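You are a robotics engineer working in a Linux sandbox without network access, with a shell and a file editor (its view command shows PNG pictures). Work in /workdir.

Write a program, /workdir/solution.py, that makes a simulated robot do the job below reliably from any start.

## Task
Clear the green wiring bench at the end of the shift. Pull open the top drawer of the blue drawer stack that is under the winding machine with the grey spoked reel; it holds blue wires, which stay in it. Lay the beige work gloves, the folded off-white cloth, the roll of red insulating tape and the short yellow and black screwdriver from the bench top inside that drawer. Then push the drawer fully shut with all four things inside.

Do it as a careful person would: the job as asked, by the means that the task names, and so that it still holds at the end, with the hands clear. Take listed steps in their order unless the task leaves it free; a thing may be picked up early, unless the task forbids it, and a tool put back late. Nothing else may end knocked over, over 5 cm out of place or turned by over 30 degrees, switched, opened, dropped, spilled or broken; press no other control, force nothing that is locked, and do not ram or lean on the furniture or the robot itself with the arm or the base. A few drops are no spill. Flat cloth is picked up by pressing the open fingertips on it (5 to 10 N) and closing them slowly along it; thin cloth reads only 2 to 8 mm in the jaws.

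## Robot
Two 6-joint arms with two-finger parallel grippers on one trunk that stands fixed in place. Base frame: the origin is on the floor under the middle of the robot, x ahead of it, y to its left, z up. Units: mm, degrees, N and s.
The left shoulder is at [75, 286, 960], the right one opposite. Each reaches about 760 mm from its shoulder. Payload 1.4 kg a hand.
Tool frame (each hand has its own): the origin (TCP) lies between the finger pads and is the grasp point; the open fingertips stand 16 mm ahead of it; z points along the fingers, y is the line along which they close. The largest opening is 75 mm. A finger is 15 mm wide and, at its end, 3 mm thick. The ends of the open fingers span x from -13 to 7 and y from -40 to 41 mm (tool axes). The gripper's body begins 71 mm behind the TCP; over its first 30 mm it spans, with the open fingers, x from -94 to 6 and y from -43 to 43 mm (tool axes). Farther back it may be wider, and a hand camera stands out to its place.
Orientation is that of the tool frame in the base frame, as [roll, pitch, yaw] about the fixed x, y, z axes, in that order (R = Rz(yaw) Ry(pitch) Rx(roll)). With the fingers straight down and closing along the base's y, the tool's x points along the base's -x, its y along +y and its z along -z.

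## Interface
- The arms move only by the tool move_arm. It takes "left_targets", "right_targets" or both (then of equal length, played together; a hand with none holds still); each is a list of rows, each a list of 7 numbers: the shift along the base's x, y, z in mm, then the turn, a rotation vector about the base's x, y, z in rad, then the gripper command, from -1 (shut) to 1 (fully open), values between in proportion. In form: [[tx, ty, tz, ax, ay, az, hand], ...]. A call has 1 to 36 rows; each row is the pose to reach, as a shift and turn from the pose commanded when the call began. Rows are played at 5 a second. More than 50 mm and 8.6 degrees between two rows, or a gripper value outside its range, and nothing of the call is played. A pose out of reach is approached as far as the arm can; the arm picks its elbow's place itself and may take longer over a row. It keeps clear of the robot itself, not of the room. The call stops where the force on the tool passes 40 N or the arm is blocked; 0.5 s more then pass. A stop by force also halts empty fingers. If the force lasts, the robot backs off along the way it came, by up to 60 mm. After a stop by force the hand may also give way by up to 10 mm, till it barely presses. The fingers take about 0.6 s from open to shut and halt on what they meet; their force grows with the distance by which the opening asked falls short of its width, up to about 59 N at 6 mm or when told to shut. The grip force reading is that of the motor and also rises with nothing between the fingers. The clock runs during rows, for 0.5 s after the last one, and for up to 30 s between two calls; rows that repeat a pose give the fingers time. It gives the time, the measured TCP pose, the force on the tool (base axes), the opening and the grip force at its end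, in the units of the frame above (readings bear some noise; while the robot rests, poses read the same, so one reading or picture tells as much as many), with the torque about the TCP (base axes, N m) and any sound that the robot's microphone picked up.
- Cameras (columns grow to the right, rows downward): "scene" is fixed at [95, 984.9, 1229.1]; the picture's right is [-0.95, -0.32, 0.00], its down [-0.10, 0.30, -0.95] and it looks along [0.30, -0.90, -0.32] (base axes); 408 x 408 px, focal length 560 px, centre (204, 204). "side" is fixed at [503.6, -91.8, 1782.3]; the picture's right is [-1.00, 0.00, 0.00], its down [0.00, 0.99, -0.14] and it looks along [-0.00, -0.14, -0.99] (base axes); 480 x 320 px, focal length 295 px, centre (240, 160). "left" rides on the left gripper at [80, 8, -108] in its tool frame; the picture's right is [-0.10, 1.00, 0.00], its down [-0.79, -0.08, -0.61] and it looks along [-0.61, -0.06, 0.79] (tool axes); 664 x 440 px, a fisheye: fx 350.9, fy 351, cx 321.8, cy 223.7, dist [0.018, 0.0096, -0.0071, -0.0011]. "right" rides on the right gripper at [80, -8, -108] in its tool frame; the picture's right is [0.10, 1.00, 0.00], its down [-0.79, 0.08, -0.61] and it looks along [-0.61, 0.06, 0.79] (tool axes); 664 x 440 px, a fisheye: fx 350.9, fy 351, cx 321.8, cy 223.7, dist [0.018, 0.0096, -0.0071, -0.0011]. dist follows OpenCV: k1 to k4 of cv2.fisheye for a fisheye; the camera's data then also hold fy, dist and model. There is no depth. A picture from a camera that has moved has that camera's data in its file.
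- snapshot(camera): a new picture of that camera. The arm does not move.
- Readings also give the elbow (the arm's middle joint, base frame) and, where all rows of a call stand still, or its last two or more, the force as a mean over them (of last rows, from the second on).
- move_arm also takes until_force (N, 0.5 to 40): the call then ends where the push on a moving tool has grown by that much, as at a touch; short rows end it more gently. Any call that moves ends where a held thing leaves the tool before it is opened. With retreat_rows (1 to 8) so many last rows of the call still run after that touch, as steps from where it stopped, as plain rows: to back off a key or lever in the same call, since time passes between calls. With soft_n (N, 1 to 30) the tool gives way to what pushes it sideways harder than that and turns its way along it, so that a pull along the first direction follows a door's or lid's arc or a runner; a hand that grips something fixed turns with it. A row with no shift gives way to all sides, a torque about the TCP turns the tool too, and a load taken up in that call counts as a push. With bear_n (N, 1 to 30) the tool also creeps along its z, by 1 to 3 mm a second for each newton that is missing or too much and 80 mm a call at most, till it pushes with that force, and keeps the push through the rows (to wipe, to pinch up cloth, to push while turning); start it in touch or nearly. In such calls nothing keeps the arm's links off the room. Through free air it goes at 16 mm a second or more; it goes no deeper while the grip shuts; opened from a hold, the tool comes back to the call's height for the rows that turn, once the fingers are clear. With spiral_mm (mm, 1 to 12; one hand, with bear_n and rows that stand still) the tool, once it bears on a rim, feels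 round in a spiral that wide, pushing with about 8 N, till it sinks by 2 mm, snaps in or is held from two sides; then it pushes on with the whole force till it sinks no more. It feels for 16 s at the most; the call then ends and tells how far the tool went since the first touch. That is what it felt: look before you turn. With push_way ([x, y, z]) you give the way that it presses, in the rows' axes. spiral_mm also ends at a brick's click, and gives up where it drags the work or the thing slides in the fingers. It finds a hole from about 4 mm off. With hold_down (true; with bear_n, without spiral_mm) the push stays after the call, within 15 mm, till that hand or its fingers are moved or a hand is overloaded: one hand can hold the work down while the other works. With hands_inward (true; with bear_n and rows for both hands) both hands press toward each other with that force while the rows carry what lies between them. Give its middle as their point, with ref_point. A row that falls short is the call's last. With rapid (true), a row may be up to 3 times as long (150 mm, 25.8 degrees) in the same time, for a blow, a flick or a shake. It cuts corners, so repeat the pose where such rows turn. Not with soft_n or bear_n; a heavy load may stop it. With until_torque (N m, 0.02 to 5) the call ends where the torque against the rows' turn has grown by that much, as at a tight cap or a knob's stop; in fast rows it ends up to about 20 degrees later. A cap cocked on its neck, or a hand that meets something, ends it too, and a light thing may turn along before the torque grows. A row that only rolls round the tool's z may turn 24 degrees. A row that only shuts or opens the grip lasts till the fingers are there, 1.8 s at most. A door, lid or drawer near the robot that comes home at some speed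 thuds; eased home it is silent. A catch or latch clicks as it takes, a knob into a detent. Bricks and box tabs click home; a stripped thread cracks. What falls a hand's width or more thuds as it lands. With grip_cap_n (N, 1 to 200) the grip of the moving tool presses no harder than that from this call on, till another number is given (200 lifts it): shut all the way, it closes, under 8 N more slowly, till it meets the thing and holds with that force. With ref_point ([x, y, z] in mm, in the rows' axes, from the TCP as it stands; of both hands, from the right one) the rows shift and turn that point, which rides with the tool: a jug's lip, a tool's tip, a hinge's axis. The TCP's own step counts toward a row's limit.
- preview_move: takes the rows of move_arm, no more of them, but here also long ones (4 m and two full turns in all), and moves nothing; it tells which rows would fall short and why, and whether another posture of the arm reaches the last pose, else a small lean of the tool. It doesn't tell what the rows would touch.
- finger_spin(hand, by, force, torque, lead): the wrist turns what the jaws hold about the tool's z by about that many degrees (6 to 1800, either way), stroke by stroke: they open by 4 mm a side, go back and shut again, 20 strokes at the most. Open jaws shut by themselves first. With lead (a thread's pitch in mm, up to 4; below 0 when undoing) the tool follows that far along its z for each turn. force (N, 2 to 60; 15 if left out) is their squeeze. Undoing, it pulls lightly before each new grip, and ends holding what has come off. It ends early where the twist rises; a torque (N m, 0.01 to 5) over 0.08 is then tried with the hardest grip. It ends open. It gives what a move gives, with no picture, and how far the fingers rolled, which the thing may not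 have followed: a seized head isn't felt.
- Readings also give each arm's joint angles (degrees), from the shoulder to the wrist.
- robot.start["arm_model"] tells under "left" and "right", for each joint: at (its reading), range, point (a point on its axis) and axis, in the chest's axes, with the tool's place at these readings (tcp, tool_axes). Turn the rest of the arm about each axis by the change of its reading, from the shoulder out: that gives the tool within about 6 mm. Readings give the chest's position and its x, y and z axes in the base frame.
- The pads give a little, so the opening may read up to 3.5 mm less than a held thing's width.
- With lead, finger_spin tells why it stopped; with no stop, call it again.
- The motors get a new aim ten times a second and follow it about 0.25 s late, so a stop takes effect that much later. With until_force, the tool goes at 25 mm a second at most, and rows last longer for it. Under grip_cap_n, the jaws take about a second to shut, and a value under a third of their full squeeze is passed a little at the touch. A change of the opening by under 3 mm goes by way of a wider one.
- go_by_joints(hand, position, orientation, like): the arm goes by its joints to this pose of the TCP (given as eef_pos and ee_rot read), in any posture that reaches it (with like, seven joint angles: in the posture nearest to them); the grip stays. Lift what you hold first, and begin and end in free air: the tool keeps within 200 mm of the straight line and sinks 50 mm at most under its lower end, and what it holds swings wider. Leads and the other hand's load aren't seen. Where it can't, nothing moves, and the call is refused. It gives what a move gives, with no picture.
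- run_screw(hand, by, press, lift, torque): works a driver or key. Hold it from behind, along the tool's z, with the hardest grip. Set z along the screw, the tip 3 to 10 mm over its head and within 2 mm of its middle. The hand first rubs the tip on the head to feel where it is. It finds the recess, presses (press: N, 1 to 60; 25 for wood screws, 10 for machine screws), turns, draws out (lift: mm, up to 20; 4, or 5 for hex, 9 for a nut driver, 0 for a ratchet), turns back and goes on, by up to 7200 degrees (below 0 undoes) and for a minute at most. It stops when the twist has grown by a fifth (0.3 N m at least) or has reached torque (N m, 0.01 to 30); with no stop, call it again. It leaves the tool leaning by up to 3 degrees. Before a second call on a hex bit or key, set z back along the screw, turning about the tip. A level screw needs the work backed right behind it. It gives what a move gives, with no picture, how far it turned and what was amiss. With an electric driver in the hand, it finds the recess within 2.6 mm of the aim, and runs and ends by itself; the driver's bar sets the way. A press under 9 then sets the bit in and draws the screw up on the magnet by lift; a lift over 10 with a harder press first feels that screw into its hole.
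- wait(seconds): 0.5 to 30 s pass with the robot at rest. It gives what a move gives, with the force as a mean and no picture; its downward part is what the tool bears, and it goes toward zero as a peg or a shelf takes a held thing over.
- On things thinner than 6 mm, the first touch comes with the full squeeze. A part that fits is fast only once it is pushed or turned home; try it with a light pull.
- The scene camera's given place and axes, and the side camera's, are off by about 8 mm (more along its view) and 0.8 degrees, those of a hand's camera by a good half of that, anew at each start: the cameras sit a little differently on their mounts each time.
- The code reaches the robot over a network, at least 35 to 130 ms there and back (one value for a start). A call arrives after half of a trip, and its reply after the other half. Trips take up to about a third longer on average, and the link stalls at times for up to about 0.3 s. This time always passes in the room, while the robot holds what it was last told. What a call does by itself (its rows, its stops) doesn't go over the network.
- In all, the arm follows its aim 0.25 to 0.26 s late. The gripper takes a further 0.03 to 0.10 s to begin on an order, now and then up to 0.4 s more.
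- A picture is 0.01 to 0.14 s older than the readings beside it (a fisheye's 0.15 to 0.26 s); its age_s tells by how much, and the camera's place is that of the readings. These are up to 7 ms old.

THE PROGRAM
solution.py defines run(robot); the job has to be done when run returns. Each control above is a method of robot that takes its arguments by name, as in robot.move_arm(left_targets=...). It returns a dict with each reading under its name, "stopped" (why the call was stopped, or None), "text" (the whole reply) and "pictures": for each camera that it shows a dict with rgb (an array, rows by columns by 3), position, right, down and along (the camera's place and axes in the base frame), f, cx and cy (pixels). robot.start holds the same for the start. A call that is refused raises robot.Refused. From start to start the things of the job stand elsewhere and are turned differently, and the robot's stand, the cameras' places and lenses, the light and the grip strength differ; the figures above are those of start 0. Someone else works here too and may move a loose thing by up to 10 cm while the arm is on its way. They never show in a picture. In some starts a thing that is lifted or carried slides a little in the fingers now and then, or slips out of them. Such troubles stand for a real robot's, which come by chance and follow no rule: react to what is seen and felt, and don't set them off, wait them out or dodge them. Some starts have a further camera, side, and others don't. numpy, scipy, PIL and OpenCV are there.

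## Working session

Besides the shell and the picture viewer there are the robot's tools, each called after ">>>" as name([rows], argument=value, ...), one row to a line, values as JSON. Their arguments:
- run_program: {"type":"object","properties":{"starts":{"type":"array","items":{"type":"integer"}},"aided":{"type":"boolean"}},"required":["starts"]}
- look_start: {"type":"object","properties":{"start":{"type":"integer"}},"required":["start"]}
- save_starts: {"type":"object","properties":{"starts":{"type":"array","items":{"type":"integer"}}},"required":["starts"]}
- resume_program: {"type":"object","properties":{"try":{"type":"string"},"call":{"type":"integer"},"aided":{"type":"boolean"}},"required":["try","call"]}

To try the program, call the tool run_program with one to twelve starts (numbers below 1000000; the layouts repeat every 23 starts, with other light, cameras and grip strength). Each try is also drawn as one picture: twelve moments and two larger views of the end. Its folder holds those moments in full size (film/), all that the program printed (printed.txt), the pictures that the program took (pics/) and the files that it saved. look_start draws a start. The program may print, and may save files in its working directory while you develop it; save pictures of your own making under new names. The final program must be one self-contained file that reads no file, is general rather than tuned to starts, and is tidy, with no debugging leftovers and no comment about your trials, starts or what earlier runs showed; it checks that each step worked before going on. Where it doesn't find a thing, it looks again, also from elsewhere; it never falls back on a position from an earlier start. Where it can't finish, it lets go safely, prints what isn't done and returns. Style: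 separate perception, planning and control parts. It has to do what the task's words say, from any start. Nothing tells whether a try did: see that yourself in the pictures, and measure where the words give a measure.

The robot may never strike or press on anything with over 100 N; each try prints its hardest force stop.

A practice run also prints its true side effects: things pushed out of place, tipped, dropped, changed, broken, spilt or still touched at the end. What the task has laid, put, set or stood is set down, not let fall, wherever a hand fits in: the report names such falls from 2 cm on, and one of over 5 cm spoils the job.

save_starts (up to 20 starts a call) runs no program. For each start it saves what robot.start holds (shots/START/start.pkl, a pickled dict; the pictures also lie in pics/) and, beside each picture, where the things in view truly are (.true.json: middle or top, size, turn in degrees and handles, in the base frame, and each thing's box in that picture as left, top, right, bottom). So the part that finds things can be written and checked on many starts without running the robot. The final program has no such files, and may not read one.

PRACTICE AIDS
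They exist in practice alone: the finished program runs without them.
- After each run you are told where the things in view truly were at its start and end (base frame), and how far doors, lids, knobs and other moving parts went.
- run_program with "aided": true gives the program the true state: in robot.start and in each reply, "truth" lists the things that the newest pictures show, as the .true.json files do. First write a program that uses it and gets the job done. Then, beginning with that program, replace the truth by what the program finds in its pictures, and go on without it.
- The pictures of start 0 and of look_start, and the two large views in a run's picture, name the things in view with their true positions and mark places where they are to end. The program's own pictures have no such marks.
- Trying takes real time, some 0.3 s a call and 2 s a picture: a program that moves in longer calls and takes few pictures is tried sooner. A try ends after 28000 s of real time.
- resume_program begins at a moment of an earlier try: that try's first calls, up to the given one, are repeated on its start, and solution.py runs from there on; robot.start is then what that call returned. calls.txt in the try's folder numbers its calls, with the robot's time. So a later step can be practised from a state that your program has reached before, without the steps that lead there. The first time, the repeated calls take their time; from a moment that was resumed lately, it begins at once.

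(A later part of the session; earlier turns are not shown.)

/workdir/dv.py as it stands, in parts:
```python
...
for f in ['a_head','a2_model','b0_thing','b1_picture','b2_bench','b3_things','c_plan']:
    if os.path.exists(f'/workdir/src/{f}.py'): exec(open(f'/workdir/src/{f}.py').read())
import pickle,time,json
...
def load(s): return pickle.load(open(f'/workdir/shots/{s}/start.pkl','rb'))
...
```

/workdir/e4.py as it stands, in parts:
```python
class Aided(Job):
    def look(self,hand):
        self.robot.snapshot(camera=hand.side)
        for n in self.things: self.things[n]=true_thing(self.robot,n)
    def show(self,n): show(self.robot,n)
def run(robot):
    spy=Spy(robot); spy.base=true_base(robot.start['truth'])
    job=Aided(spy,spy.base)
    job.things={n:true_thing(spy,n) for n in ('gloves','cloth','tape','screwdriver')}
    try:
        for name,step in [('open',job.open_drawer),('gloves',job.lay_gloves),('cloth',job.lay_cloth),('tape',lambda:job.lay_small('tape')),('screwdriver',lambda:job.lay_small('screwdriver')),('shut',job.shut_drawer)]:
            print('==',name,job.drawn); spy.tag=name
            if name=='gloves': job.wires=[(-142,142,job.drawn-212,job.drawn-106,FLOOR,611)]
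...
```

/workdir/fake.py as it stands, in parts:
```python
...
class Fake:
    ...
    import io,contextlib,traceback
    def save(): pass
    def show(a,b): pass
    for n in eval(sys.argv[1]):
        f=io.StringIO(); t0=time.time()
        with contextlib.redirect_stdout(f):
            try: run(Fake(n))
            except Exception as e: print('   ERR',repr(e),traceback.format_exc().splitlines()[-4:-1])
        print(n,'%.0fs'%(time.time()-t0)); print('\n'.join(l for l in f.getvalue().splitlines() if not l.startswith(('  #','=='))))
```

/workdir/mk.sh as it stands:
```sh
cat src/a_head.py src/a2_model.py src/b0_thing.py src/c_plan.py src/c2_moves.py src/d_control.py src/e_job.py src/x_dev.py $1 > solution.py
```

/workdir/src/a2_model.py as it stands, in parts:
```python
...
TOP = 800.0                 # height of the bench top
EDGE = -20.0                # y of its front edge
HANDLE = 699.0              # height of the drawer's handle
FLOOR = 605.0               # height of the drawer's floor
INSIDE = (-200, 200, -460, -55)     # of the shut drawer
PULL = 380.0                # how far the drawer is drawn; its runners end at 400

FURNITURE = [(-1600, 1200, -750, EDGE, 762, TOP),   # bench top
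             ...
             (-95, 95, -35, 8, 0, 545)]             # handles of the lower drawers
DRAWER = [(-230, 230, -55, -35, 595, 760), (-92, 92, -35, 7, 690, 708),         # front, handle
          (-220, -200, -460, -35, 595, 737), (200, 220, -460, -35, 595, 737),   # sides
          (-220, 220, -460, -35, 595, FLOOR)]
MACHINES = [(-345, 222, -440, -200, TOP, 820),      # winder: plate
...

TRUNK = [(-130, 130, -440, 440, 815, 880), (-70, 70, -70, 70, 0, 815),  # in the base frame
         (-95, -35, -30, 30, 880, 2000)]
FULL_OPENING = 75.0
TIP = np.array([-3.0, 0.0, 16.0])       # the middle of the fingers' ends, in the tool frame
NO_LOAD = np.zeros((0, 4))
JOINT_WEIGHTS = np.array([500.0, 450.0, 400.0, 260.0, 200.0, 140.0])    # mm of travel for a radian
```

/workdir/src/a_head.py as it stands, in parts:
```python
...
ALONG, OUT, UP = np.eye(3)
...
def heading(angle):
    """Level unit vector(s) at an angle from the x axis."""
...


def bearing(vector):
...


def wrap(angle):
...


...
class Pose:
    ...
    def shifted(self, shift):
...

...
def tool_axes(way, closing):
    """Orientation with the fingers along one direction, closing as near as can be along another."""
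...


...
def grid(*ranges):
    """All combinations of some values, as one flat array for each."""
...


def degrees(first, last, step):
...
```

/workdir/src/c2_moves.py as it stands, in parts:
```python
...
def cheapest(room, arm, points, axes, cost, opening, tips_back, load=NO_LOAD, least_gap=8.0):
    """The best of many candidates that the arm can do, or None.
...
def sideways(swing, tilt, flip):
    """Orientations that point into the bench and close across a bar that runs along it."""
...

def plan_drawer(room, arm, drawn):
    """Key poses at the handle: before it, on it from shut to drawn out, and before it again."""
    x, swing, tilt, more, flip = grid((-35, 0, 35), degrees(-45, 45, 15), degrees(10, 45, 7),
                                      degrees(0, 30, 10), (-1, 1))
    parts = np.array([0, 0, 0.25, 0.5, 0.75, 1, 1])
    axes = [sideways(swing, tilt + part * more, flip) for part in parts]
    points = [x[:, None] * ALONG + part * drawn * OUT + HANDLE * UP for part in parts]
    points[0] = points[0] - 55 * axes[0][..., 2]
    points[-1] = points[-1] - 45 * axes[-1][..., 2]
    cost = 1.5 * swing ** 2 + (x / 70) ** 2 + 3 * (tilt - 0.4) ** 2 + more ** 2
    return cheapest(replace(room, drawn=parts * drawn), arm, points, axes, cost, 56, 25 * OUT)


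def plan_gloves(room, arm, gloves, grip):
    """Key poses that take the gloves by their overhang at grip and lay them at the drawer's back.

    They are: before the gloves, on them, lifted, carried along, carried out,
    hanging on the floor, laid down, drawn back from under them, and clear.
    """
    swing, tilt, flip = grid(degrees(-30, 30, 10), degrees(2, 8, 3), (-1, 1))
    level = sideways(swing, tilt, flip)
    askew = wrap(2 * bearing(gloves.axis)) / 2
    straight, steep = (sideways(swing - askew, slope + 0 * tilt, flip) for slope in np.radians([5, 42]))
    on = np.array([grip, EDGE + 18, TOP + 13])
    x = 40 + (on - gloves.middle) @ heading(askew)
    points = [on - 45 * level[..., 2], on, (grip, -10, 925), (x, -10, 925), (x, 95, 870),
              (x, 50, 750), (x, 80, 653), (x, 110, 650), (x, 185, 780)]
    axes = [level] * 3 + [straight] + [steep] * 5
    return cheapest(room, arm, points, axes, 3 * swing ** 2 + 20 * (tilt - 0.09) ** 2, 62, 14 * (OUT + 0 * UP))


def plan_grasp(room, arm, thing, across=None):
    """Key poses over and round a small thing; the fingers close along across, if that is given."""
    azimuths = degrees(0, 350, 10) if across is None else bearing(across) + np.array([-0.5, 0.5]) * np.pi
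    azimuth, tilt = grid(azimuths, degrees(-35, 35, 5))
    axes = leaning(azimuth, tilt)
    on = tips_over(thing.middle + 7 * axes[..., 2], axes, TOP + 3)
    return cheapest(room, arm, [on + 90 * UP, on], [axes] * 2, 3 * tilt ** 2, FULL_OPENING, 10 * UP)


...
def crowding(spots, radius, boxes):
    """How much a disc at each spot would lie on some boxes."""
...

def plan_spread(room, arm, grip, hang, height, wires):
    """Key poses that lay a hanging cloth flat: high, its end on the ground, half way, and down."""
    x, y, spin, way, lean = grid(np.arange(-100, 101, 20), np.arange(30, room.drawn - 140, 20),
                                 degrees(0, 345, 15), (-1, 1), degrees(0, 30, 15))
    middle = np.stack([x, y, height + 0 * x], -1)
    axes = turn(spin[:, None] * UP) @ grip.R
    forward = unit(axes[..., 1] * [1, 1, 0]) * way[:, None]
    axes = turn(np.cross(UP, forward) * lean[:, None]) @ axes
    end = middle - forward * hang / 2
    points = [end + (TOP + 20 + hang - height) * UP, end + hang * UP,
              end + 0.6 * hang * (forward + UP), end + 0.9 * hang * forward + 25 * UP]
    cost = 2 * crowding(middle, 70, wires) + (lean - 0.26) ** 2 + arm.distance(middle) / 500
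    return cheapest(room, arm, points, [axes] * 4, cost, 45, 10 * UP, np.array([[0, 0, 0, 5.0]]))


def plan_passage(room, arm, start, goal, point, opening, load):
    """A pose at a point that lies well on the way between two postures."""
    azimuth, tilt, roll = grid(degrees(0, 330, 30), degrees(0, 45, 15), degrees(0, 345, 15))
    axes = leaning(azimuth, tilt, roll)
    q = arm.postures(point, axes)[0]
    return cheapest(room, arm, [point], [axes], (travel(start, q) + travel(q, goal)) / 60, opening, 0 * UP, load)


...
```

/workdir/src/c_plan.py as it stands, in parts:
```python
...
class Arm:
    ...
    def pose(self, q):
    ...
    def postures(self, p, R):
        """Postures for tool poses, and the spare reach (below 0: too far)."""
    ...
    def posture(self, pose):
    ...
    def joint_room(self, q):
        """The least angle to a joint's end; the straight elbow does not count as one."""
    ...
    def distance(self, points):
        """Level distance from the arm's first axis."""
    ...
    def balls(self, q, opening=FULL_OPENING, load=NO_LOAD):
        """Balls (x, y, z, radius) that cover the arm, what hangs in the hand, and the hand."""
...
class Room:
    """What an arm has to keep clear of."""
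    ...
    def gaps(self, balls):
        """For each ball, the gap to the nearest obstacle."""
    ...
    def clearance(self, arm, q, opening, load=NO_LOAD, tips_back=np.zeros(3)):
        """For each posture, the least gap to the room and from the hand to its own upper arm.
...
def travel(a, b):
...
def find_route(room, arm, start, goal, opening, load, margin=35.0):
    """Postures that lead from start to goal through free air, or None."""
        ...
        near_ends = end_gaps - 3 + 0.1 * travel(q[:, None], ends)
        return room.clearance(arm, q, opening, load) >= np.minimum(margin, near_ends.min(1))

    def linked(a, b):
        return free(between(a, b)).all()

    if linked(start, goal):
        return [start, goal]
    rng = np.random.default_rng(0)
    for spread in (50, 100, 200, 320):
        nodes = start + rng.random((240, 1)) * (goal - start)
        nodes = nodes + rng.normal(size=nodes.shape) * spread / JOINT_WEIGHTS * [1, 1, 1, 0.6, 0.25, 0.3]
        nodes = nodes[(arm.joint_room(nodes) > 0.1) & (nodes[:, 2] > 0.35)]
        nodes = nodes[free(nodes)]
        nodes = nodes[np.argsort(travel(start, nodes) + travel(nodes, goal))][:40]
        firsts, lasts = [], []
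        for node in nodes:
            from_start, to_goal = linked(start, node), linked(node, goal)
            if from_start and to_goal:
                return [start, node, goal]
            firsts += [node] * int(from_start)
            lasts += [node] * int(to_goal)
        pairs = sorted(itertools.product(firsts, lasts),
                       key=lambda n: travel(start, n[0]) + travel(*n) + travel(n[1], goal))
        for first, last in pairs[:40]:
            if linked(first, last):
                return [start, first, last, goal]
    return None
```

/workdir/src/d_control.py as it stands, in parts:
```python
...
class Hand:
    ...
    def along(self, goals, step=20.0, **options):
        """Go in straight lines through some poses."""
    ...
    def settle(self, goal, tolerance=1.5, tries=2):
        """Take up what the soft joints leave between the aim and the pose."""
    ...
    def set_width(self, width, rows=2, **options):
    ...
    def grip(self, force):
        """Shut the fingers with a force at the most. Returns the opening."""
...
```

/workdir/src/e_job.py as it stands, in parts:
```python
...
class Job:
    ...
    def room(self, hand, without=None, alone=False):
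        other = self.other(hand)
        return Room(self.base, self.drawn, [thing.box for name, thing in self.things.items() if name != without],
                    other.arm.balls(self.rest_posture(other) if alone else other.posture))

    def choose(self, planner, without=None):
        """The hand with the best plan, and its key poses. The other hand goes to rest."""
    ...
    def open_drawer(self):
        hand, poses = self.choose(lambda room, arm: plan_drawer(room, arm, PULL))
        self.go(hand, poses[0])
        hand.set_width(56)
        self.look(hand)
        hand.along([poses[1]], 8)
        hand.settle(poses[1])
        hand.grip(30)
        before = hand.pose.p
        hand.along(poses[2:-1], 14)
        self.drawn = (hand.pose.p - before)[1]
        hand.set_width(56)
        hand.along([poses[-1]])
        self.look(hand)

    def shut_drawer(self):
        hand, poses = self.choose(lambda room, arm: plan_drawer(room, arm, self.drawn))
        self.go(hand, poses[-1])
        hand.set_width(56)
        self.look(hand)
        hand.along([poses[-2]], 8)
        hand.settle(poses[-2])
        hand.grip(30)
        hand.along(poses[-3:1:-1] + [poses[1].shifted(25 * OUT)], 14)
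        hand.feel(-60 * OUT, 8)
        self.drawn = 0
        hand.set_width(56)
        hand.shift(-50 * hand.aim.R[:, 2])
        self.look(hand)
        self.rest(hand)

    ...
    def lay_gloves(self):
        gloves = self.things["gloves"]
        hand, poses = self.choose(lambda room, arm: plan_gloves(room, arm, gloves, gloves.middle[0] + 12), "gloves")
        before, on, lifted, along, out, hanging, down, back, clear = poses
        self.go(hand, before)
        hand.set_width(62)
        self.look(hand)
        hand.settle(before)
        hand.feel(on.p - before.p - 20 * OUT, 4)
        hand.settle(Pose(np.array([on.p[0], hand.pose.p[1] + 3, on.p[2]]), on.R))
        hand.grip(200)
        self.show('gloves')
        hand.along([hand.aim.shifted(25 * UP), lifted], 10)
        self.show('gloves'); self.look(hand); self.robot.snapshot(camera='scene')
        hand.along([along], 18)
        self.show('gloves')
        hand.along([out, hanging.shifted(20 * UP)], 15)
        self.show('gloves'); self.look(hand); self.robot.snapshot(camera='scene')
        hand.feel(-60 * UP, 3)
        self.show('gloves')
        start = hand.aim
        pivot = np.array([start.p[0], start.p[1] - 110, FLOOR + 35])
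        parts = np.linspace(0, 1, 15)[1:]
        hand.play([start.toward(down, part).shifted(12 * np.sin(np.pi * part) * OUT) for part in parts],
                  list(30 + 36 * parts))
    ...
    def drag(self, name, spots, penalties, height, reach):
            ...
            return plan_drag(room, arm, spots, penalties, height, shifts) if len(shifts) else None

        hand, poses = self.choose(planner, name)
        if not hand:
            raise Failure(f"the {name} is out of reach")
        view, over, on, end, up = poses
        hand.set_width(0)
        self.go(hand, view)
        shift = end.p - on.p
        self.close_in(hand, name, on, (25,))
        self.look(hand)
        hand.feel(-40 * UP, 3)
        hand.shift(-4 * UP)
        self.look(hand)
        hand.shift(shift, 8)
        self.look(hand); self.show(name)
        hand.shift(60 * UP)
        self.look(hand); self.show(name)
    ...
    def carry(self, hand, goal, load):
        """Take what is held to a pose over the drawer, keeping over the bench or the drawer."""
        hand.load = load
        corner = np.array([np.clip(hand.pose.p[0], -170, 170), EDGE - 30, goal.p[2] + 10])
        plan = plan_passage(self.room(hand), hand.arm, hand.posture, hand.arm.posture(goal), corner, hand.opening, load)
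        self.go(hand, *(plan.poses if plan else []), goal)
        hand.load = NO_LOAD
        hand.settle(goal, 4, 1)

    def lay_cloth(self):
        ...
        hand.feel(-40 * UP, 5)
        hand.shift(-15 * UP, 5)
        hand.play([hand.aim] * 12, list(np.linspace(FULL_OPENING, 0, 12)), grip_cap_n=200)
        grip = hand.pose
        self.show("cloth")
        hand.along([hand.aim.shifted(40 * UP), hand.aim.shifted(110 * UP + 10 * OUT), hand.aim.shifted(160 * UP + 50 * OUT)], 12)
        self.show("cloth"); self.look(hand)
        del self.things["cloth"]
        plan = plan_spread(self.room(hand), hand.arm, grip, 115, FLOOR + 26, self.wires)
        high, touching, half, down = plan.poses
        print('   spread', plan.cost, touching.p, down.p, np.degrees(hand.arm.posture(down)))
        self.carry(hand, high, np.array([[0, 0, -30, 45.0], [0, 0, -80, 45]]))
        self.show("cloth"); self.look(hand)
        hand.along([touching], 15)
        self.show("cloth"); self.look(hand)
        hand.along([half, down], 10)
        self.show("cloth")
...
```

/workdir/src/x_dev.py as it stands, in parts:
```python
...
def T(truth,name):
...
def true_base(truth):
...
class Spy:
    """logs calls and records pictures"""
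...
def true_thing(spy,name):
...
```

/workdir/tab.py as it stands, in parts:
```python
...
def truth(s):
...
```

View /workdir/v/a.png

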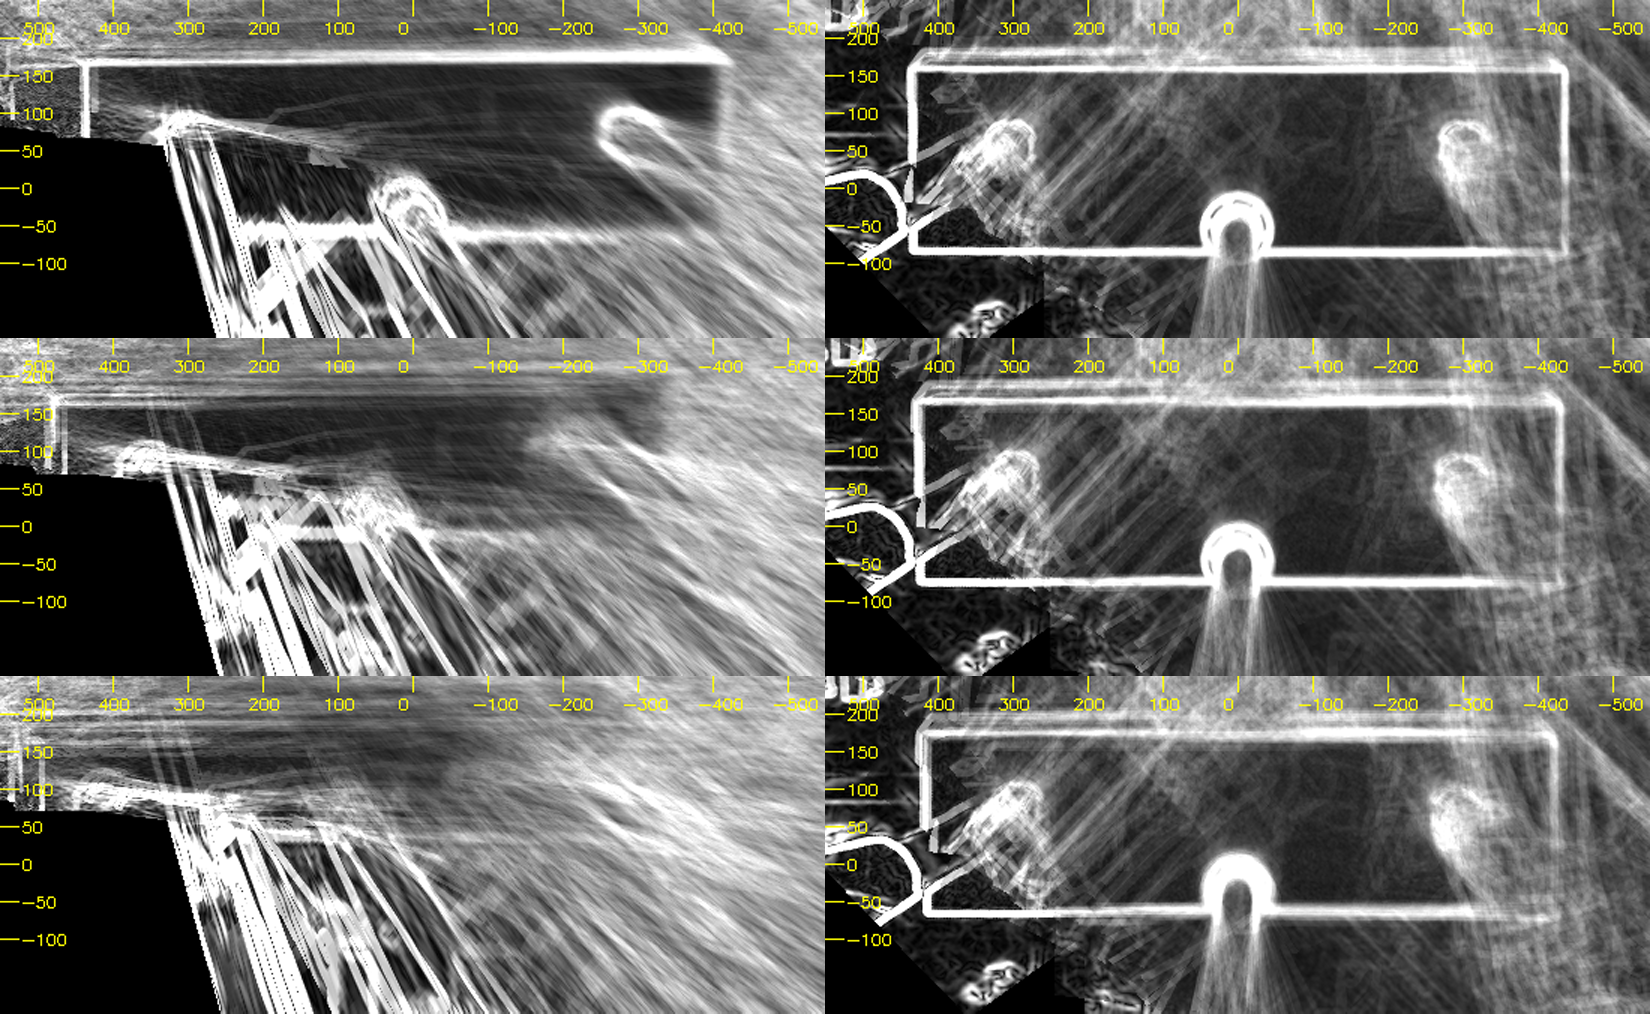

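```bash
cd /workdir; python - <<'E'
def sub(f,a,b):
    s=open(f).read(); assert a in s,(f,a); open(f,'w').write(s.replace(a,b))
sub('src/a2_model.py','''TRUNK = [(-130, 130, -440, 440, 815, 880), (-70, 70, -70, 70, 0, 815),  # in the base frame
         (-95, -35, -30, 30, 880, 2000)]''','''TRUNK = [(-90, 162, -438, 438, 785, 853), (-70, 70, -70, 70, 0, 785),   # in the base frame
         (-85, -20, -32, 32, 850, 2000)]''')
sub('src/a2_model.py','''DRAWER = [(-230, 230, -55, -35, 595, 760), (-92, 92, -35, 7, 690, 708),         # front, handle
          (-220, -200, -460, -35, 595, 737), (200, 220, -460, -35, 595, 737),   # sides
          (-220, 220, -460, -35, 595, FLOOR)]''','''DRAWER = [(-230, 230, -55, -35, 595, 760), (-220, 220, -460, -35, 595, FLOOR),  # front, floor
          (-220, -200, -460, -35, 595, 737), (200, 220, -460, -35, 595, 737)]   # sides''')
sub('src/a2_model.py','''PULL = 380.0                # how far the drawer is drawn; its runners end at 400
''','''PULLS = (380, 350, 320, 300, 280)   # how far the drawer may be drawn; its runners end at 400
''')
s=open('src/c2_moves.py').read()
a=s.index('def plan_drawer'); b=s.index('def plan_grasp')
s=s[:a]+'''def plan_drawer(room, arm, drawn):
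    """Key poses at the handle: before it, on it from shut to drawn out, and before it again."""
    x, swing, tilt, more, flip = grid((-35, 0, 35), degrees(-45, 45, 15), degrees(10, 59, 7),
                                      degrees(0, 50, 10), (-1, 1))
    parts = np.array([0, 0, 0.25, 0.5, 0.75, 1, 1])
    axes = [sideways(swing, tilt + part * more, flip) for part in parts]
    points = [x[:, None] * ALONG + part * drawn * OUT + HANDLE * UP for part in parts]
    points[0] = points[0] - 55 * axes[0][..., 2]
    points[-1] = points[-1] - 40 * axes[-1][..., 2]
    cost = 1.5 * swing ** 2 + (x / 70) ** 2 + 3 * (tilt - 0.4) ** 2 + more ** 2
    return cheapest(replace(room, drawn=parts * drawn), arm, points, axes, cost, HANDLE_OPENING, 0 * UP)


def plan_gloves(room, arm, now, gloves, grip):
    """Key poses that take the gloves by their overhang at grip and lay them at the drawer's back.

    They are: before the gloves, on them, lifted, carried along, carried out,
    hanging on the floor, laid down, drawn back from under them, and clear.
    """
    swing, tilt, flip, carry, steep, place = grid(degrees(-30, 30, 10), degrees(2, 11, 3), (-1, 1),
                                                  degrees(5, 45, 10), degrees(42, 58, 8), (25, 40))
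    askew = wrap(2 * bearing(gloves.axis)) / 2
    level = sideways(swing, tilt, flip)
    carried, hanging = (sideways(swing - askew, slope, flip) for slope in (carry, steep))
    on = np.array([grip, EDGE + 18, TOP + 13])
    x = (place + (on - gloves.middle) @ heading(askew))[:, None] * ALONG
    high = -10 * OUT + (TOP + 40 + 140 * np.sin(carry + 0.55))[:, None] * UP
    down = x + [0, 80, 653]
    points = [on - 45 * level[..., 2], on, grip * ALONG + high, x + high, x + [0, 85, 900], x + [0, 50, 750],
              down, down + 20 * OUT - 10 * hanging[..., 2], down + 20 * OUT - 60 * hanging[..., 2] + 110 * UP]
    axes = [level, level, sideways(swing, (tilt + carry) / 2, flip), carried] + [hanging] * 5
    cost = 3 * swing ** 2 + 20 * (tilt - 0.09) ** 2 + carry ** 2 + 2 * (steep - 0.73) + (40 - place) / 50
    cost += travel(now, arm.postures(points[0], level)[0]) / 1000
    return cheapest(room, arm, points, axes, cost, 62, 14 * OUT)


'''+s[b:]
open('src/c2_moves.py','w').write(s)
sub('src/a2_model.py','FULL_OPENING = 75.0\n','FULL_OPENING = 75.0\nHANDLE_OPENING = 46.0\n')
sub('src/e_job.py','''        return Room(self.base, self.drawn, [thing.box for name, thing in self.things.items() if name != without],
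''','''        boxes = {name: thing.box for name, thing in self.things.items()}
        boxes["handle"] = (-92, 92, self.drawn - 35, self.drawn + 7, HANDLE - 9, HANDLE + 9)
        return Room(self.base, self.drawn, [box for name, box in boxes.items() if name != without],
''')
sub('src/e_job.py','''        hand, poses = self.choose(lambda room, arm: plan_drawer(room, arm, PULL))
''','''        for pull in PULLS:
            hand, poses = self.choose(lambda room, arm: plan_drawer(room, arm, pull), "handle")
            if hand:
                break
''')
sub('src/e_job.py','plan_drawer(room, arm, self.drawn))','plan_drawer(room, arm, self.drawn), "handle")')
sub('src/e_job.py','set_width(56)','set_width(HANDLE_OPENING)')
sub('src/e_job.py','plan_gloves(room, arm, gloves,','plan_gloves(room, arm, self.hands[0].posture, gloves,')
sub('src/c_plan.py','''    rng = np.random.default_rng(0)
''','''    raised = [arm.posture(arm.pose(q).shifted(height * UP)) for height in (80, 160, 240) for q in ends]
    rng = np.random.default_rng(0)
''')
sub('src/c_plan.py','''        nodes = nodes[(arm.joint_room''','''        nodes = np.vstack([raised, nodes])
        nodes = nodes[(arm.joint_room''')
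sub('src/c_plan.py','''                return [start, first, last, goal]
    return None''','''                return [start, first, last, goal]
    return find_route(room, arm, start, goal, opening, load, margin - 12) if margin > 20 else None''')
E
sh mk.sh e4.py; python fake.py "[0,2,3,6,8,12,15,18,20]"
```

```text
0 8s
   plan left 1.21 [-14.5  -2.6  41.8 -21.3 -43.8 -78.1]
   plan left 2.02 [-43.5  26.6  87.9 -50.2 -11.5 -89.7]
   plan right 1.18 [-23.5  50.8  74.7  52.5  18.8 -65.3]
   spread 2.7432321204466867 [-148.8  180.4  746. ] [-61.  125.6 656. ] [ 38.1   9.3  33.9  51.2  18.4 -63.6]
   plan right 3.34 [ 23.1  23.7  31.1  42.9   5.1 -96.1]
   plan right 3.34 [ 23.1  23.7  31.1  42.9   5.1 -96.1]
   plan right 3.34 [ 23.1  23.7  31.1  42.9   5.1 -96.1]
   ERR TypeError('cannot unpack non-iterable NoneType object') ['  File "<string>", line 968, in run', '  File "<string>", line 965, in <lambda>', '  File "<string>", line 831, in lay_small']
2 9s
   ERR TypeError("'NoneType' object is not subscriptable") ['         ~~~^^^^^^^^^', '  File "<string>", line 968, in run', '  File "<string>", line 716, in open_drawer']
3 22s
   plan left 4.77 [-23.4  -1.9  46.1 -24.6 -50.3 -80.3]
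   plan left 6.43 [-58.5  22.8  78.7 -45.5  -6.7 -92.6]
   plan right 2.6 [-48.7  43.7  62.   56.9   5.8  -2.4]
   spread 0.7519464895923859 [-149.7   61.2  746. ] [-60.2 113.1 656. ] [ 38.6  27.8  74.6  42.1 -18.   51.9]
   plan right 1.12 [14.8 36.3 53.3 38.   0.1 -0.2]
   set down 3.079662132367026 [-105.    60.   635.1] [ 35.9  28.8  88.1  34.8 -34.8  97.2]
   plan right 0.28 [-39.3  60.2  93.5  64.2  -6.6 -41. ]
   set down 2.291807879593937 [-120.  140.  636.] [30.5 25.6 81.3 41.6  6.8 42.9]
   plan left 4.77 [-23.4  -1.9  46.1 -24.6 -50.3 -80.3]
6 6s
   plan left 1.84 [-20.3  -1.1  37.  -12.  -22.4 -79.4]
   plan left 1.69 [-50.4  20.8  75.7 -46.7  15.4 -90.8]
   plan right 1.18 [-25.7  40.1  55.7  61.4  19.2 -67.2]
   spread 3.3630169219716164 [-142.2   51.   746. ] [-66.2 121.2 656. ] [ 36.7   2.9  20.4  57.3 -17.5  35.7]
   plan right 12.79 [17.5 10.2 19.6 20.9 -7.6 94.4]
   plan right 12.79 [17.5 10.2 19.6 20.9 -7.6 94.4]
   plan right 12.79 [17.5 10.2 19.6 20.9 -7.6 94.4]
   ERR TypeError('cannot unpack non-iterable NoneType object') ['  File "<string>", line 968, in run', '  File "<string>", line 965, in <lambda>', '  File "<string>", line 831, in lay_small']
8 7s
   plan left 6.48 [-30.2  -8.4  24.6  -4.  -43.3 -81.8]
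   plan left 6.22 [-62.4  13.2  54.7 -31.2  -2.9 -93.3]
   plan right 1.18 [-59.3  36.4  55.8  71.1  23.   76.6]
   spread 0.7157526942477687 [-31.2  59.6 746. ] [-119.   114.4  656. ] [ 43.2  32.3 102.1  23.4 -24.5 -57.1]
   plan right 0.83 [  2.4  36.8  52.1  46.6  11.1 -19.9]
   set down 3.0541545313583582 [-90.  160.  635.4] [ 25.4  35.1 104.8  20.1  30.  -89.6]
   plan right 0.27 [-53.6  69.3 107.5  54.2  -9.7 -76. ]
   set down 2.409887955533886 [-120.   80.  636.] [ 30.1  30.9  96.5  28.3  -9.2 -67.2]
   plan left 6.48 [-30.2  -8.4  24.6  -4.  -43.3 -81.8]
12 5s
   plan left 1.22 [ -9.5  -4.2  37.2 -20.8 -33.7 -78.2]
   plan left 2.02 [-40.6  28.   91.  -52.   -4.4 -89.2]
   plan right 1.18 [-17.7  46.9  68.   53.4  17.3 -59.3]
   ERR AttributeError("'NoneType' object has no attribute 'poses'") ['         ~~~^^^^^^^^^', '  File "<string>", line 968, in run', '  File "<string>", line 889, in lay_cloth']
15 6s
   ERR TypeError("'NoneType' object is not subscriptable") ['         ~~~^^^^^^^^^', '  File "<string>", line 968, in run', '  File "<string>", line 716, in open_drawer']
18 6s
   ERR TypeError("'NoneType' object is not subscriptable") ['         ~~~^^^^^^^^^', '  File "<string>", line 968, in run', '  File "<string>", line 716, in open_drawer']
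20 6s
   plan left 5.08 [-33.2  -5.1  28.3  -9.  -10.8 -85.1]
   plan left 1.71 [-62.1   8.3  41.7 -21.9  16.8 -93.4]
   plan right 2.96 [-48.3  34.   47.2  47.    6.1  -1.7]
   spread 0.8114452180503755 [-155.2   73.8  746. ] [-55.9 102.9 656. ] [ 28.9  26.6  74.1  33.5 -30.5  52.2]
   plan right 2.88 [  6.8  27.1  37.8  39.6   5.1 -96.1]
   plan right 2.88 [  6.8  27.1  37.8  39.6   5.1 -96.1]
   plan right 2.88 [  6.8  27.1  37.8  39.6   5.1 -96.1]
   ERR TypeError('cannot unpack non-iterable NoneType object') ['  File "<string>", line 968, in run', '  File "<string>", line 965, in <lambda>', '  File "<string>", line 831, in lay_small']
```

```bash
cd /workdir; cat > t6.py <<'E'
import fake
from fake import *
def setup(n):
    spy=Spy(Fake(n)); spy.base=true_base(spy.start['truth']); job=Aided(spy,spy.base)
    job.things={n:true_thing(spy,n) for n in ('gloves','cloth','tape','screwdriver')}
    return job
def why(room, arm, points, axes, cost, opening, tips_back, load=NO_LOAD, least_gap=8.0):
    p = np.stack([np.broadcast_to(point, (len(cost), 3)) for point in points], 1)
    R = np.stack([np.broadcast_to(one, (len(cost), 3, 3)) for one in axes], 1)
    q,sp=arm.postures(p,R); j=arm.joint_room(q)
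    k=np.argsort(-np.minimum(np.minimum(sp,j*200).min(1),12))[:600]
    g=room.clearance(arm,q[k],opening,load,tips_back)
    for n in np.argsort(-(np.minimum(np.minimum(sp[k],g),j[k]*200)).min(1))[:2]:
        i=k[n]; w=np.argmin(g[n]); gb=room.gaps(arm.balls(q[i],opening,load))[w]
        print(' z',(R[i][:,:,2]*100).round()[[0,-1]].tolist(),'p',p[i][[0,-1]].round().tolist(),'sp',sp[i].round(),'j',np.degrees(j[i]).round(),'g',g[n].round(),'ball',np.argmin(gb),arm.balls(q[i,w],opening,load)[np.argmin(gb)],'q',np.degrees(q[i,np.argmin(j[i])]).round())
if __name__=='__main__':
  job=setup(2); fake.cheapest=why
  for hand in job.hands:
    for d in (300,260):
      print(hand.side,d); plan_drawer(job.room(hand,'handle',alone=True),hand.arm,d)
E
python t6.py
```

```text
left 300
 z [[-26.0, -83.0, -50.0], [-26.0, -15.0, -95.0]] p [[49.0, 46.0, 726.0], [45.0, 306.0, 737.0]] sp [289. 234. 290. 334. 367. 392. 401.] j [ 9. 17. 25. 23. 15.  9.  7.] g [66. 17. 12.  8.  7. -5.  2.] ball 28 [ 42.8 272.8 764.1  14. ] q [-25.  81. 154.   2. -10.  65.]
 z [[-26.0, -83.0, -50.0], [-26.0, -15.0, -95.0]] p [[14.0, 46.0, 726.0], [10.0, 306.0, 737.0]] sp [280. 225. 280. 321. 352. 375. 386.] j [11. 19. 27. 25. 18. 13. 10.] g [68. 17. 12.  8.  7. -5.  2.] ball 28 [  7.8 272.8 764.1  14. ] q [-36.  78. 151.   2.  -7.  55.]
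left 260
 z [[-26.0, -83.0, -50.0], [-26.0, -31.0, -91.0]] p [[-21.0, 46.0, 726.0], [-25.0, 273.0, 736.0]] sp [269. 214. 261. 299. 329. 352. 371.] j [15. 22. 28. 31. 24. 18. 14.] g [71. 17. 12.  9.  8.  7. 14.] ball 36 [-40.  232.8 696.7   4. ] q [-43.  72. 147. -10.   2.  50.]
 z [[-26.0, -83.0, -50.0], [-26.0, -31.0, -91.0]] p [[14.0, 46.0, 726.0], [10.0, 273.0, 736.0]] sp [280. 225. 274. 315. 347. 373. 393.] j [11. 19. 24. 27. 19. 13.  9.] g [68. 17. 12.  9.  8.  7. 14.] ball 36 [ -5.  232.8 696.7   4. ] q [-35.  74. 152. -13.  -2.  57.]
right 300
 z [[26.0, -83.0, -50.0], [26.0, -15.0, -95.0]] p [[-49.0, 46.0, 726.0], [-45.0, 306.0, 737.0]] sp [63. 21. 48. 63. 73. 81. 92.] j [43. 29. 42. 49. 54. 57. 62.] g [73. 17. 12.  8.  7. -5.  2.] ball 27 [-42.8 272.8 764.1  14. ] q [ 55.   1.  33.   4. -32. -60.]
 z [[26.0, -59.0, -76.0], [26.0, -13.0, -96.0]] p [[-49.0, 33.0, 741.0], [-45.0, 305.0, 737.0]] sp [28. -6. 22. 45. 64. 79. 91.] j [44. 21. 39. 47. 53. 57. 61.] g [42. 14.  8.  7.  3. -6.  3.] ball 27 [-42.8 271.7 763.6  14. ] q [ 51.  -7.   0.  46. -18. -50.]
right 260
 z [[26.0, -83.0, -50.0], [26.0, -31.0, -91.0]] p [[-49.0, 46.0, 726.0], [-45.0, 273.0, 736.0]] sp [63. 21. 46. 62. 73. 81. 96.] j [43. 29. 40. 47. 52. 56. 64.] g [73. 17. 12.  9.  8.  7. 14.] ball 35 [-30.  232.8 696.7   4. ] q [ 55.   1.  33.   4. -32. -60.]
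 z [[50.0, -74.0, -45.0], [50.0, -28.0, -82.0]] p [[-27.0, 41.0, 724.0], [-20.0, 271.0, 732.0]] sp [ 79.  28.  57.  78.  93. 104. 129.] j [44. 30. 41. 49. 54. 58. 67.] g [70. 20. 15. 11.  9.  5.  9.] ball 33 [ -1.5 237.  718.2   8. ] q [ 54.   2.  38.  -8. -17. -64.]
```

```bash
cd /workdir; cat > sub.py <<'E'
def sub(f,a,b,n=0):
    f='/workdir/src/'+f+'.py'; s=open(f).read(); assert a in s,(f,a); open(f,'w').write(s.replace(a,b) if not n else s.replace(a,b,n))
def cut(f,a,b,new):
    f='/workdir/src/'+f+'.py'; s=open(f).read(); i=s.index(a); j=s.index(b,i+1) if b else len(s); open(f,'w').write(s[:i]+new+s[j:])
E
python - <<'E'
from sub import *
sub('c2_moves','cost, HANDLE_OPENING, 0 * UP)','cost, 20, 0 * UP)')
sub('a2_model','HANDLE_OPENING = 46.0\n','')
sub('c2_moves','def plan_gloves','''def handle_opening(pose):
    """The steeper the tool, the less room its inner finger has behind the handle."""
    return float(np.interp(-pose.R[2, 2], (0.7, 0.92), (56, 36)))


def plan_gloves''')
sub('e_job','set_width(HANDLE_OPENING)','set_width(handle_opening(hand.aim))')
E
cat >> fake.py <<'E'
E
python - <<'E'
s=open('/workdir/fake.py').read()
s=s.replace("    def save(): pass\n","""    def save(): pass
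    _drag=Job.drag
    def drag(self,name,*a):
        _drag(self,name,*a); t=T(self.robot.truth.values(),name); d=self.dragged@self.base.R
        t['centre']=list(np.array(t['centre'])+d)
        if 'corners' in t: t['corners']=np.array(t['corners'])+d
        self.look(self.hands[0]); print('   dragged',name,self.dragged)
    Job.drag=drag
""")
open('/workdir/fake.py','w').write(s)
from sub import *
sub('e_job',"        shift = end.p - on.p\n","        shift = self.dragged = end.p - on.p\n")
E
sh mk.sh e4.py; python fake.py "[2,15,6,12]"
```

```text
2 8s
   plan left 5.43 [-24.4  30.1 104.3 -33.6  19.   74.4]
   ERR TypeError('cannot unpack non-iterable NoneType object') ['         ~~~^^^^^^^^^', '  File "<string>", line 972, in run', '  File "<string>", line 765, in lay_gloves']
15 8s
   plan left 5.4 [-24.4  30.  104.3 -33.6  19.   74.4]
   ERR TypeError('cannot unpack non-iterable NoneType object') ['         ~~~^^^^^^^^^', '  File "<string>", line 972, in run', '  File "<string>", line 765, in lay_gloves']
6 7s
   plan left 0.29 [-20.3  -1.1  37.  -12.  -22.4 -79.4]
   plan left 1.67 [-50.4  20.8  75.7 -46.7  15.4 -90.8]
   plan right 1.18 [-25.7  40.1  55.7  61.4  19.2 -67.2]
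   spread 3.3630169219716164 [-142.2   51.   746. ] [-66.2 121.2 656. ] [ 36.7   2.9  20.4  57.3 -17.5  35.7]
   plan right 12.79 [17.5 10.2 19.6 20.9 -7.6 94.4]
   dragged tape [-200.   20.    0.]
   plan right 1.12 [12.7 35.1 51.1 39.3 -4.4  6.4]
   set down 3.4868125145999036 [-90.  140.  635.1] [ 41.5  12.7  49.2  37.9 -31.7  62. ]
   plan right 0.27 [-12.4  59.9  93.   62.4  -8.4 -57. ]
   set down 7.237124136975773 [-120.   80.  636.] [ 36.4   9.2  41.8  55.9  -9.9 -98.8]
   plan left 0.29 [-20.3  -1.1  37.  -12.  -22.4 -79.4]
12 5s
   plan left 0.14 [-13.1   4.   48.7 -17.  -28.9 -75.8]
   plan left 1.99 [-40.6  28.   91.  -52.   -4.4 -89.2]
   plan right 1.18 [-17.7  46.9  68.   53.4  17.3 -59.3]
   ERR AttributeError("'NoneType' object has no attribute 'poses'") ['         ~~~^^^^^^^^^', '  File "<string>", line 972, in run', '  File "<string>", line 893, in lay_cloth']
```

```bash
cd /workdir; cat > t9.py <<'E'
from t6 import *
job=setup(2)
for d in PULLS:
    print(d,[(lambda p:p and round(p.cost,1))(plan_drawer(job.room(h,'handle',alone=True),h.arm,d)) for h in job.hands])
job.drawn=292; fake.cheapest=why
g=job.things['gloves']
for h in job.hands: print(h.side); plan_gloves(job.room(h,'gloves',alone=True),h.arm,h.posture,g,-245)
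E
python t9.py
```

```text
380 [None, None]
350 [None, None]
320 [None, None]
300 [None, None]
280 [np.float64(5.4), np.float64(5.8)]
left
 z [[17.0, -98.0, -3.0], [17.0, -52.0, -84.0]] p [[-253.0, 42.0, 815.0], [42.0, 131.0, 813.0]] sp [152. 130. 145. 285. 233. 241. 252. 278. 308.] j [11. 15. 17. 26. 21. 21. 21. 20. 17.] g [ 18.  19. 110. 117. 169.  46.  30.  15.  71.] ball 8 [ 64.7 196.  806.7  42. ] q [-54.  22.  90. -63.  63. -94.]
 z [[17.0, -98.0, -3.0], [17.0, -52.0, -84.0]] p [[-253.0, 42.0, 815.0], [42.0, 131.0, 813.0]] sp [152. 130. 120. 213. 233. 241. 252. 278. 308.] j [11. 15.  5. 24. 21. 21. 21. 20. 17.] g [ 18.  19. 144. 159. 169.  46.  30.  15.  71.] ball 8 [ 64.7 196.  806.7  42. ] q [ -47.   54.   80.    5.   53. -113.]
right
 z [[50.0, -85.0, -17.0], [50.0, -46.0, -73.0]] p [[-268.0, 36.0, 820.0], [7.0, 128.0, 807.0]] sp [266. 222. 220.  11.   1.   0.   4.  22.  64.] j [-2.  6. 37. 50. 42. 27. 23. 32. 62.] g [ 52.  36. 135. 104.  97.  48.  30.  14.  68.] ball 8 [-13.  192.5 801.2  42. ] q [ 33.  36. 122. -76.  -3. -84.]
 z [[50.0, -85.0, -17.0], [50.0, -46.0, -73.0]] p [[-268.0, 36.0, 820.0], [7.0, 128.0, 807.0]] sp [266. 222. 235.  34.   1.   0.   4.  22.  64.] j [-2.  6. 21. 33. 42. 27. 23. 32. 62.] g [52. 36. 95. 92. 97. 48. 30. 14. 68.] ball 8 [-13.  192.5 801.2  42. ] q [ 33.  36. 122. -76.  -3. -84.]
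```

```bash
cd /workdir; python - <<'E'
from sub import *
cut('c2_moves','def plan_spread','def plan_passage','''def plan_spread(room, arm, grip, height, wires):
    """Key poses that lay the hanging cloth flat: high, its end on the ground, half way, and down."""
    x, y, angle, flip, lean, tilt = grid(np.arange(-110, 111, 20), np.arange(50, room.drawn - 130, 25),
                                         degrees(0, 330, 30), (-1, 1), degrees(0, 45, 15), degrees(-30, 30, 15))
    middle, forward = np.stack([x, y, height + 0 * x], -1), heading(angle)
    way = -UP - forward * np.tan(lean)[:, None] + np.cross(UP, forward) * np.tan(tilt)[:, None]
    axes = tool_axes(way, flip[:, None] * forward)
    end = middle - forward * HANG / 2
    points = [middle + (TOP - 30 + HANG - height) * UP, end + HANG * UP,
              end + 0.6 * HANG * (forward + UP), end + 0.9 * HANG * forward + 25 * UP]
    cost = 2 * crowding(middle, 70, wires) + (lean - 0.26) ** 2 + arm.distance(middle) / 500
    cost += 5 * (axes[:, 2, 0] - grip.R[2, 0]) ** 2 + 0.5 * np.sin(2 * angle) ** 2
    return cheapest(room, arm, points, [axes] * 4, cost, 40, 10 * UP)


''')
sub('a2_model','FULL_OPENING = 75.0\n','HANG = 115.0                # how far the cloth hangs below the TCP\nFULL_OPENING = 75.0\n')
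sub('e_job','grip, 115, FLOOR','grip, FLOOR')
sub('e_job','EDGE - 30, goal.p[2] + 10])','EDGE - 30, TOP + 40 - min(load[:, 2] - load[:, 3])])')
sub('c2_moves','''    down = x + [0, 80, 653]
    points = [on - 45 * level[..., 2], on, grip * ALONG + high, x + high, x + [0, 85, 900], x + [0, 50, 750],
              down, down + 20 * OUT - 10 * hanging[..., 2], down + 20 * OUT - 60 * hanging[..., 2] + 110 * UP]
''','''    y = np.clip(room.drawn - 270, 18, 50)
    down = x + [0, y + 30, 653]
    points = [on - 45 * level[..., 2], on, grip * ALONG + high, x + high, x + [0, 85, 900], x + [0, y, 750],
              down, down + 20 * OUT - 10 * hanging[..., 2], down + 20 * OUT - 60 * hanging[..., 2] + 110 * UP]
''')
sub('e_job','''        hand.along(poses[2:-1], 14)
''','''        hand.along(poses[2:-1], 14)
        hand.settle(poses[-2], 4, 1)
''')
sub('e_job','''hand.along([out, hanging.shifted(20 * UP)], 15)''','''hand.along([out, hanging.shifted(20 * UP + 25 * OUT), hanging.shifted(20 * UP)], 15)''')
E
sh mk.sh e4.py; python fake.py "[2,15,18,12,1,11,19]"
```

```text
2 14s
   plan left 5.43 [-24.4  30.1 104.3 -33.6  19.   74.4]
   plan left 4.06 [-50.6  22.2  78.3 -45.8  40.1  81.9]
   ERR Failure('the cloth is out of reach') ['    _drag(self,name,*a); t=T(self.robot.truth.values(),name); d=self.dragged@self.base.R', '    ~~~~~^^^^^^^^^^^^^^', '  File "<string>", line 814, in drag']
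15 13s
   plan left 5.4 [-24.4  30.  104.3 -33.6  19.   74.4]
   plan left 4.06 [-50.6  22.1  78.2 -45.8  40.1  81.9]
   ERR Failure('the cloth is out of reach') ['    _drag(self,name,*a); t=T(self.robot.truth.values(),name); d=self.dragged@self.base.R', '    ~~~~~^^^^^^^^^^^^^^', '  File "<string>", line 814, in drag']
18 19s
   plan left 5.42 [-24.4  30.1 104.3 -33.6  19.   74.4]
   plan left 4.06 [-50.6  22.1  78.2 -45.8  40.1  81.9]
   plan right 7.73 [  6.4  16.9  27.5  26.4 -17.2  87.5]
   dragged cloth [  0. 160.   0.]
   plan right 8.58 [ 0.2 27.  33.9 53.   4.4  1.3]
   spread 6.100101503702536 [  7.5  50.  746. ] [-96.  50. 656.] [39.7 17.5 61.6  6.9  3.3 33.7]
   plan left 1.12 [-13.3  37.1  54.7  38.1   7.6 -11. ]
   set down 4.3866084036858615 [-135.   120.   635.1] [-27.9  28.8  89.7  11.  -30.5  57.1]
   plan right 0.83 [-4.5 40.2 58.6 41.7  2.3 -3.9]
   set down 7.059787647236055 [-120.    40.   635.4] [ 43.8   5.9  33.7  39.6 -20.2  39.7]
   plan left 5.42 [-24.4  30.1 104.3 -33.6  19.   74.4]
12 6s
   plan left 0.14 [-13.1   4.   48.7 -17.  -28.9 -75.8]
   plan left 1.99 [-40.6  28.   91.  -52.   -4.4 -89.2]
   plan right 1.18 [-17.7  46.9  68.   53.4  17.3 -59.3]
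   ERR AttributeError("'NoneType' object has no attribute 'poses'") ['         ~~~^^^^^^^^^', '  File "<string>", line 975, in run', '  File "<string>", line 896, in lay_cloth']
1 6s
   plan left 0.5 [-25.5   5.7  45.5  -7.3 -16.6 -79.7]
   plan left 1.6 [-52.6  21.7  73.6 -40.8   7.5 -91.5]
   plan right 1.18 [-31.5  42.8  60.4  61.5  20.5 -73.5]
   spread 1.1794532194713014 [  7.5 100.  746. ] [-96. 100. 656.] [ 33.9  28.4  80.1  17.8 -25.8  70.7]
   plan right 4.73 [12.3 22.2 35.5 27.1 -6.4 95.4]
   dragged tape [-120.   40.    0.]
   plan right 1.12 [12.  34.9 50.6 39.5 -4.   5.7]
   set down 3.3579818696359096 [-105.    60.   635.1] [ 31.9  14.4  52.3  50.  -34.9  86.3]
   plan right 0.33 [-33.2  64.2  96.   49.9  -5.6  33.8]
   set down 3.196142662778761 [-105.  140.  635.] [ 36.   18.4  58.5  47.5   9.7 -76.4]
   plan left 0.5 [-25.5   5.7  45.5  -7.3 -16.6 -79.7]
11 8s
   plan left 0.29 [-20.3  -1.1  37.1 -12.1 -22.4 -79.4]
   plan left 1.67 [-50.4  20.8  75.7 -46.8  15.4 -90.8]
   plan right 2.53 [-25.6  40.7  58.   56.3  26.  -65.1]
   spread 2.0386141196843517 [-139.8   71.2  746. ] [-50.2 123.  656. ] [ 38.2   5.8  27.8  48.9 -23.6  49.2]
   plan right 5.64 [ 21.6  20.4  33.5  22.2   7.  -79.9]
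   dragged tape [-160.    0.    0.]
   plan right 1.12 [ 10.8  35.3  51.   41.7  13.6 -20.2]
   set down 3.48648803067434 [-90.  140.  635.1] [ 41.5  12.7  49.2  37.9 -31.7  62. ]
   plan right 0.33 [-22.6  52.3  76.7  56.5  -4.3  25.2]
   set down 8.218270690452725 [-120.  220.  635.] [ 45.9  12.5  45.3  53.9   9.4 -70.7]
   plan left 0.29 [-20.3  -1.1  37.1 -12.1 -22.4 -79.4]
19 8s
   plan left 0.4 [-14.5   5.4  52.3 -19.6 -27.6 -76.5]
   plan left 1.93 [-43.5  26.6  87.9 -50.2 -11.5 -89.7]
   plan right 1.18 [-23.5  50.8  74.7  52.5  18.8 -65.2]
   spread 1.9261833160669533 [-139.8   46.2  746. ] [-50.2  98.  656. ] [ 40.8   6.4  29.   49.4 -24.4  51.8]
   plan right 4.86 [24.5 21.  30.6 30.6 -6.4 80.4]
   dragged tape [-140.  -20.    0.]
   plan right 1.12 [19.1 35.3 51.4 39.   3.4 -4.8]
   set down 3.4714031656791966 [-75.  140.  635.1] [ 46.9  10.4  43.9  41.1 -31.8  62.5]
   plan right 0.34 [-29.6  77.5 114.4  49.9 -14.7  77.7]
   set down 5.531611974009234 [-120.    60.   635.3] [ 31.6  11.4  42.7  52.1 -13.5  63.6]
   plan left 0.4 [-14.5   5.4  52.3 -19.6 -27.6 -76.5]
```

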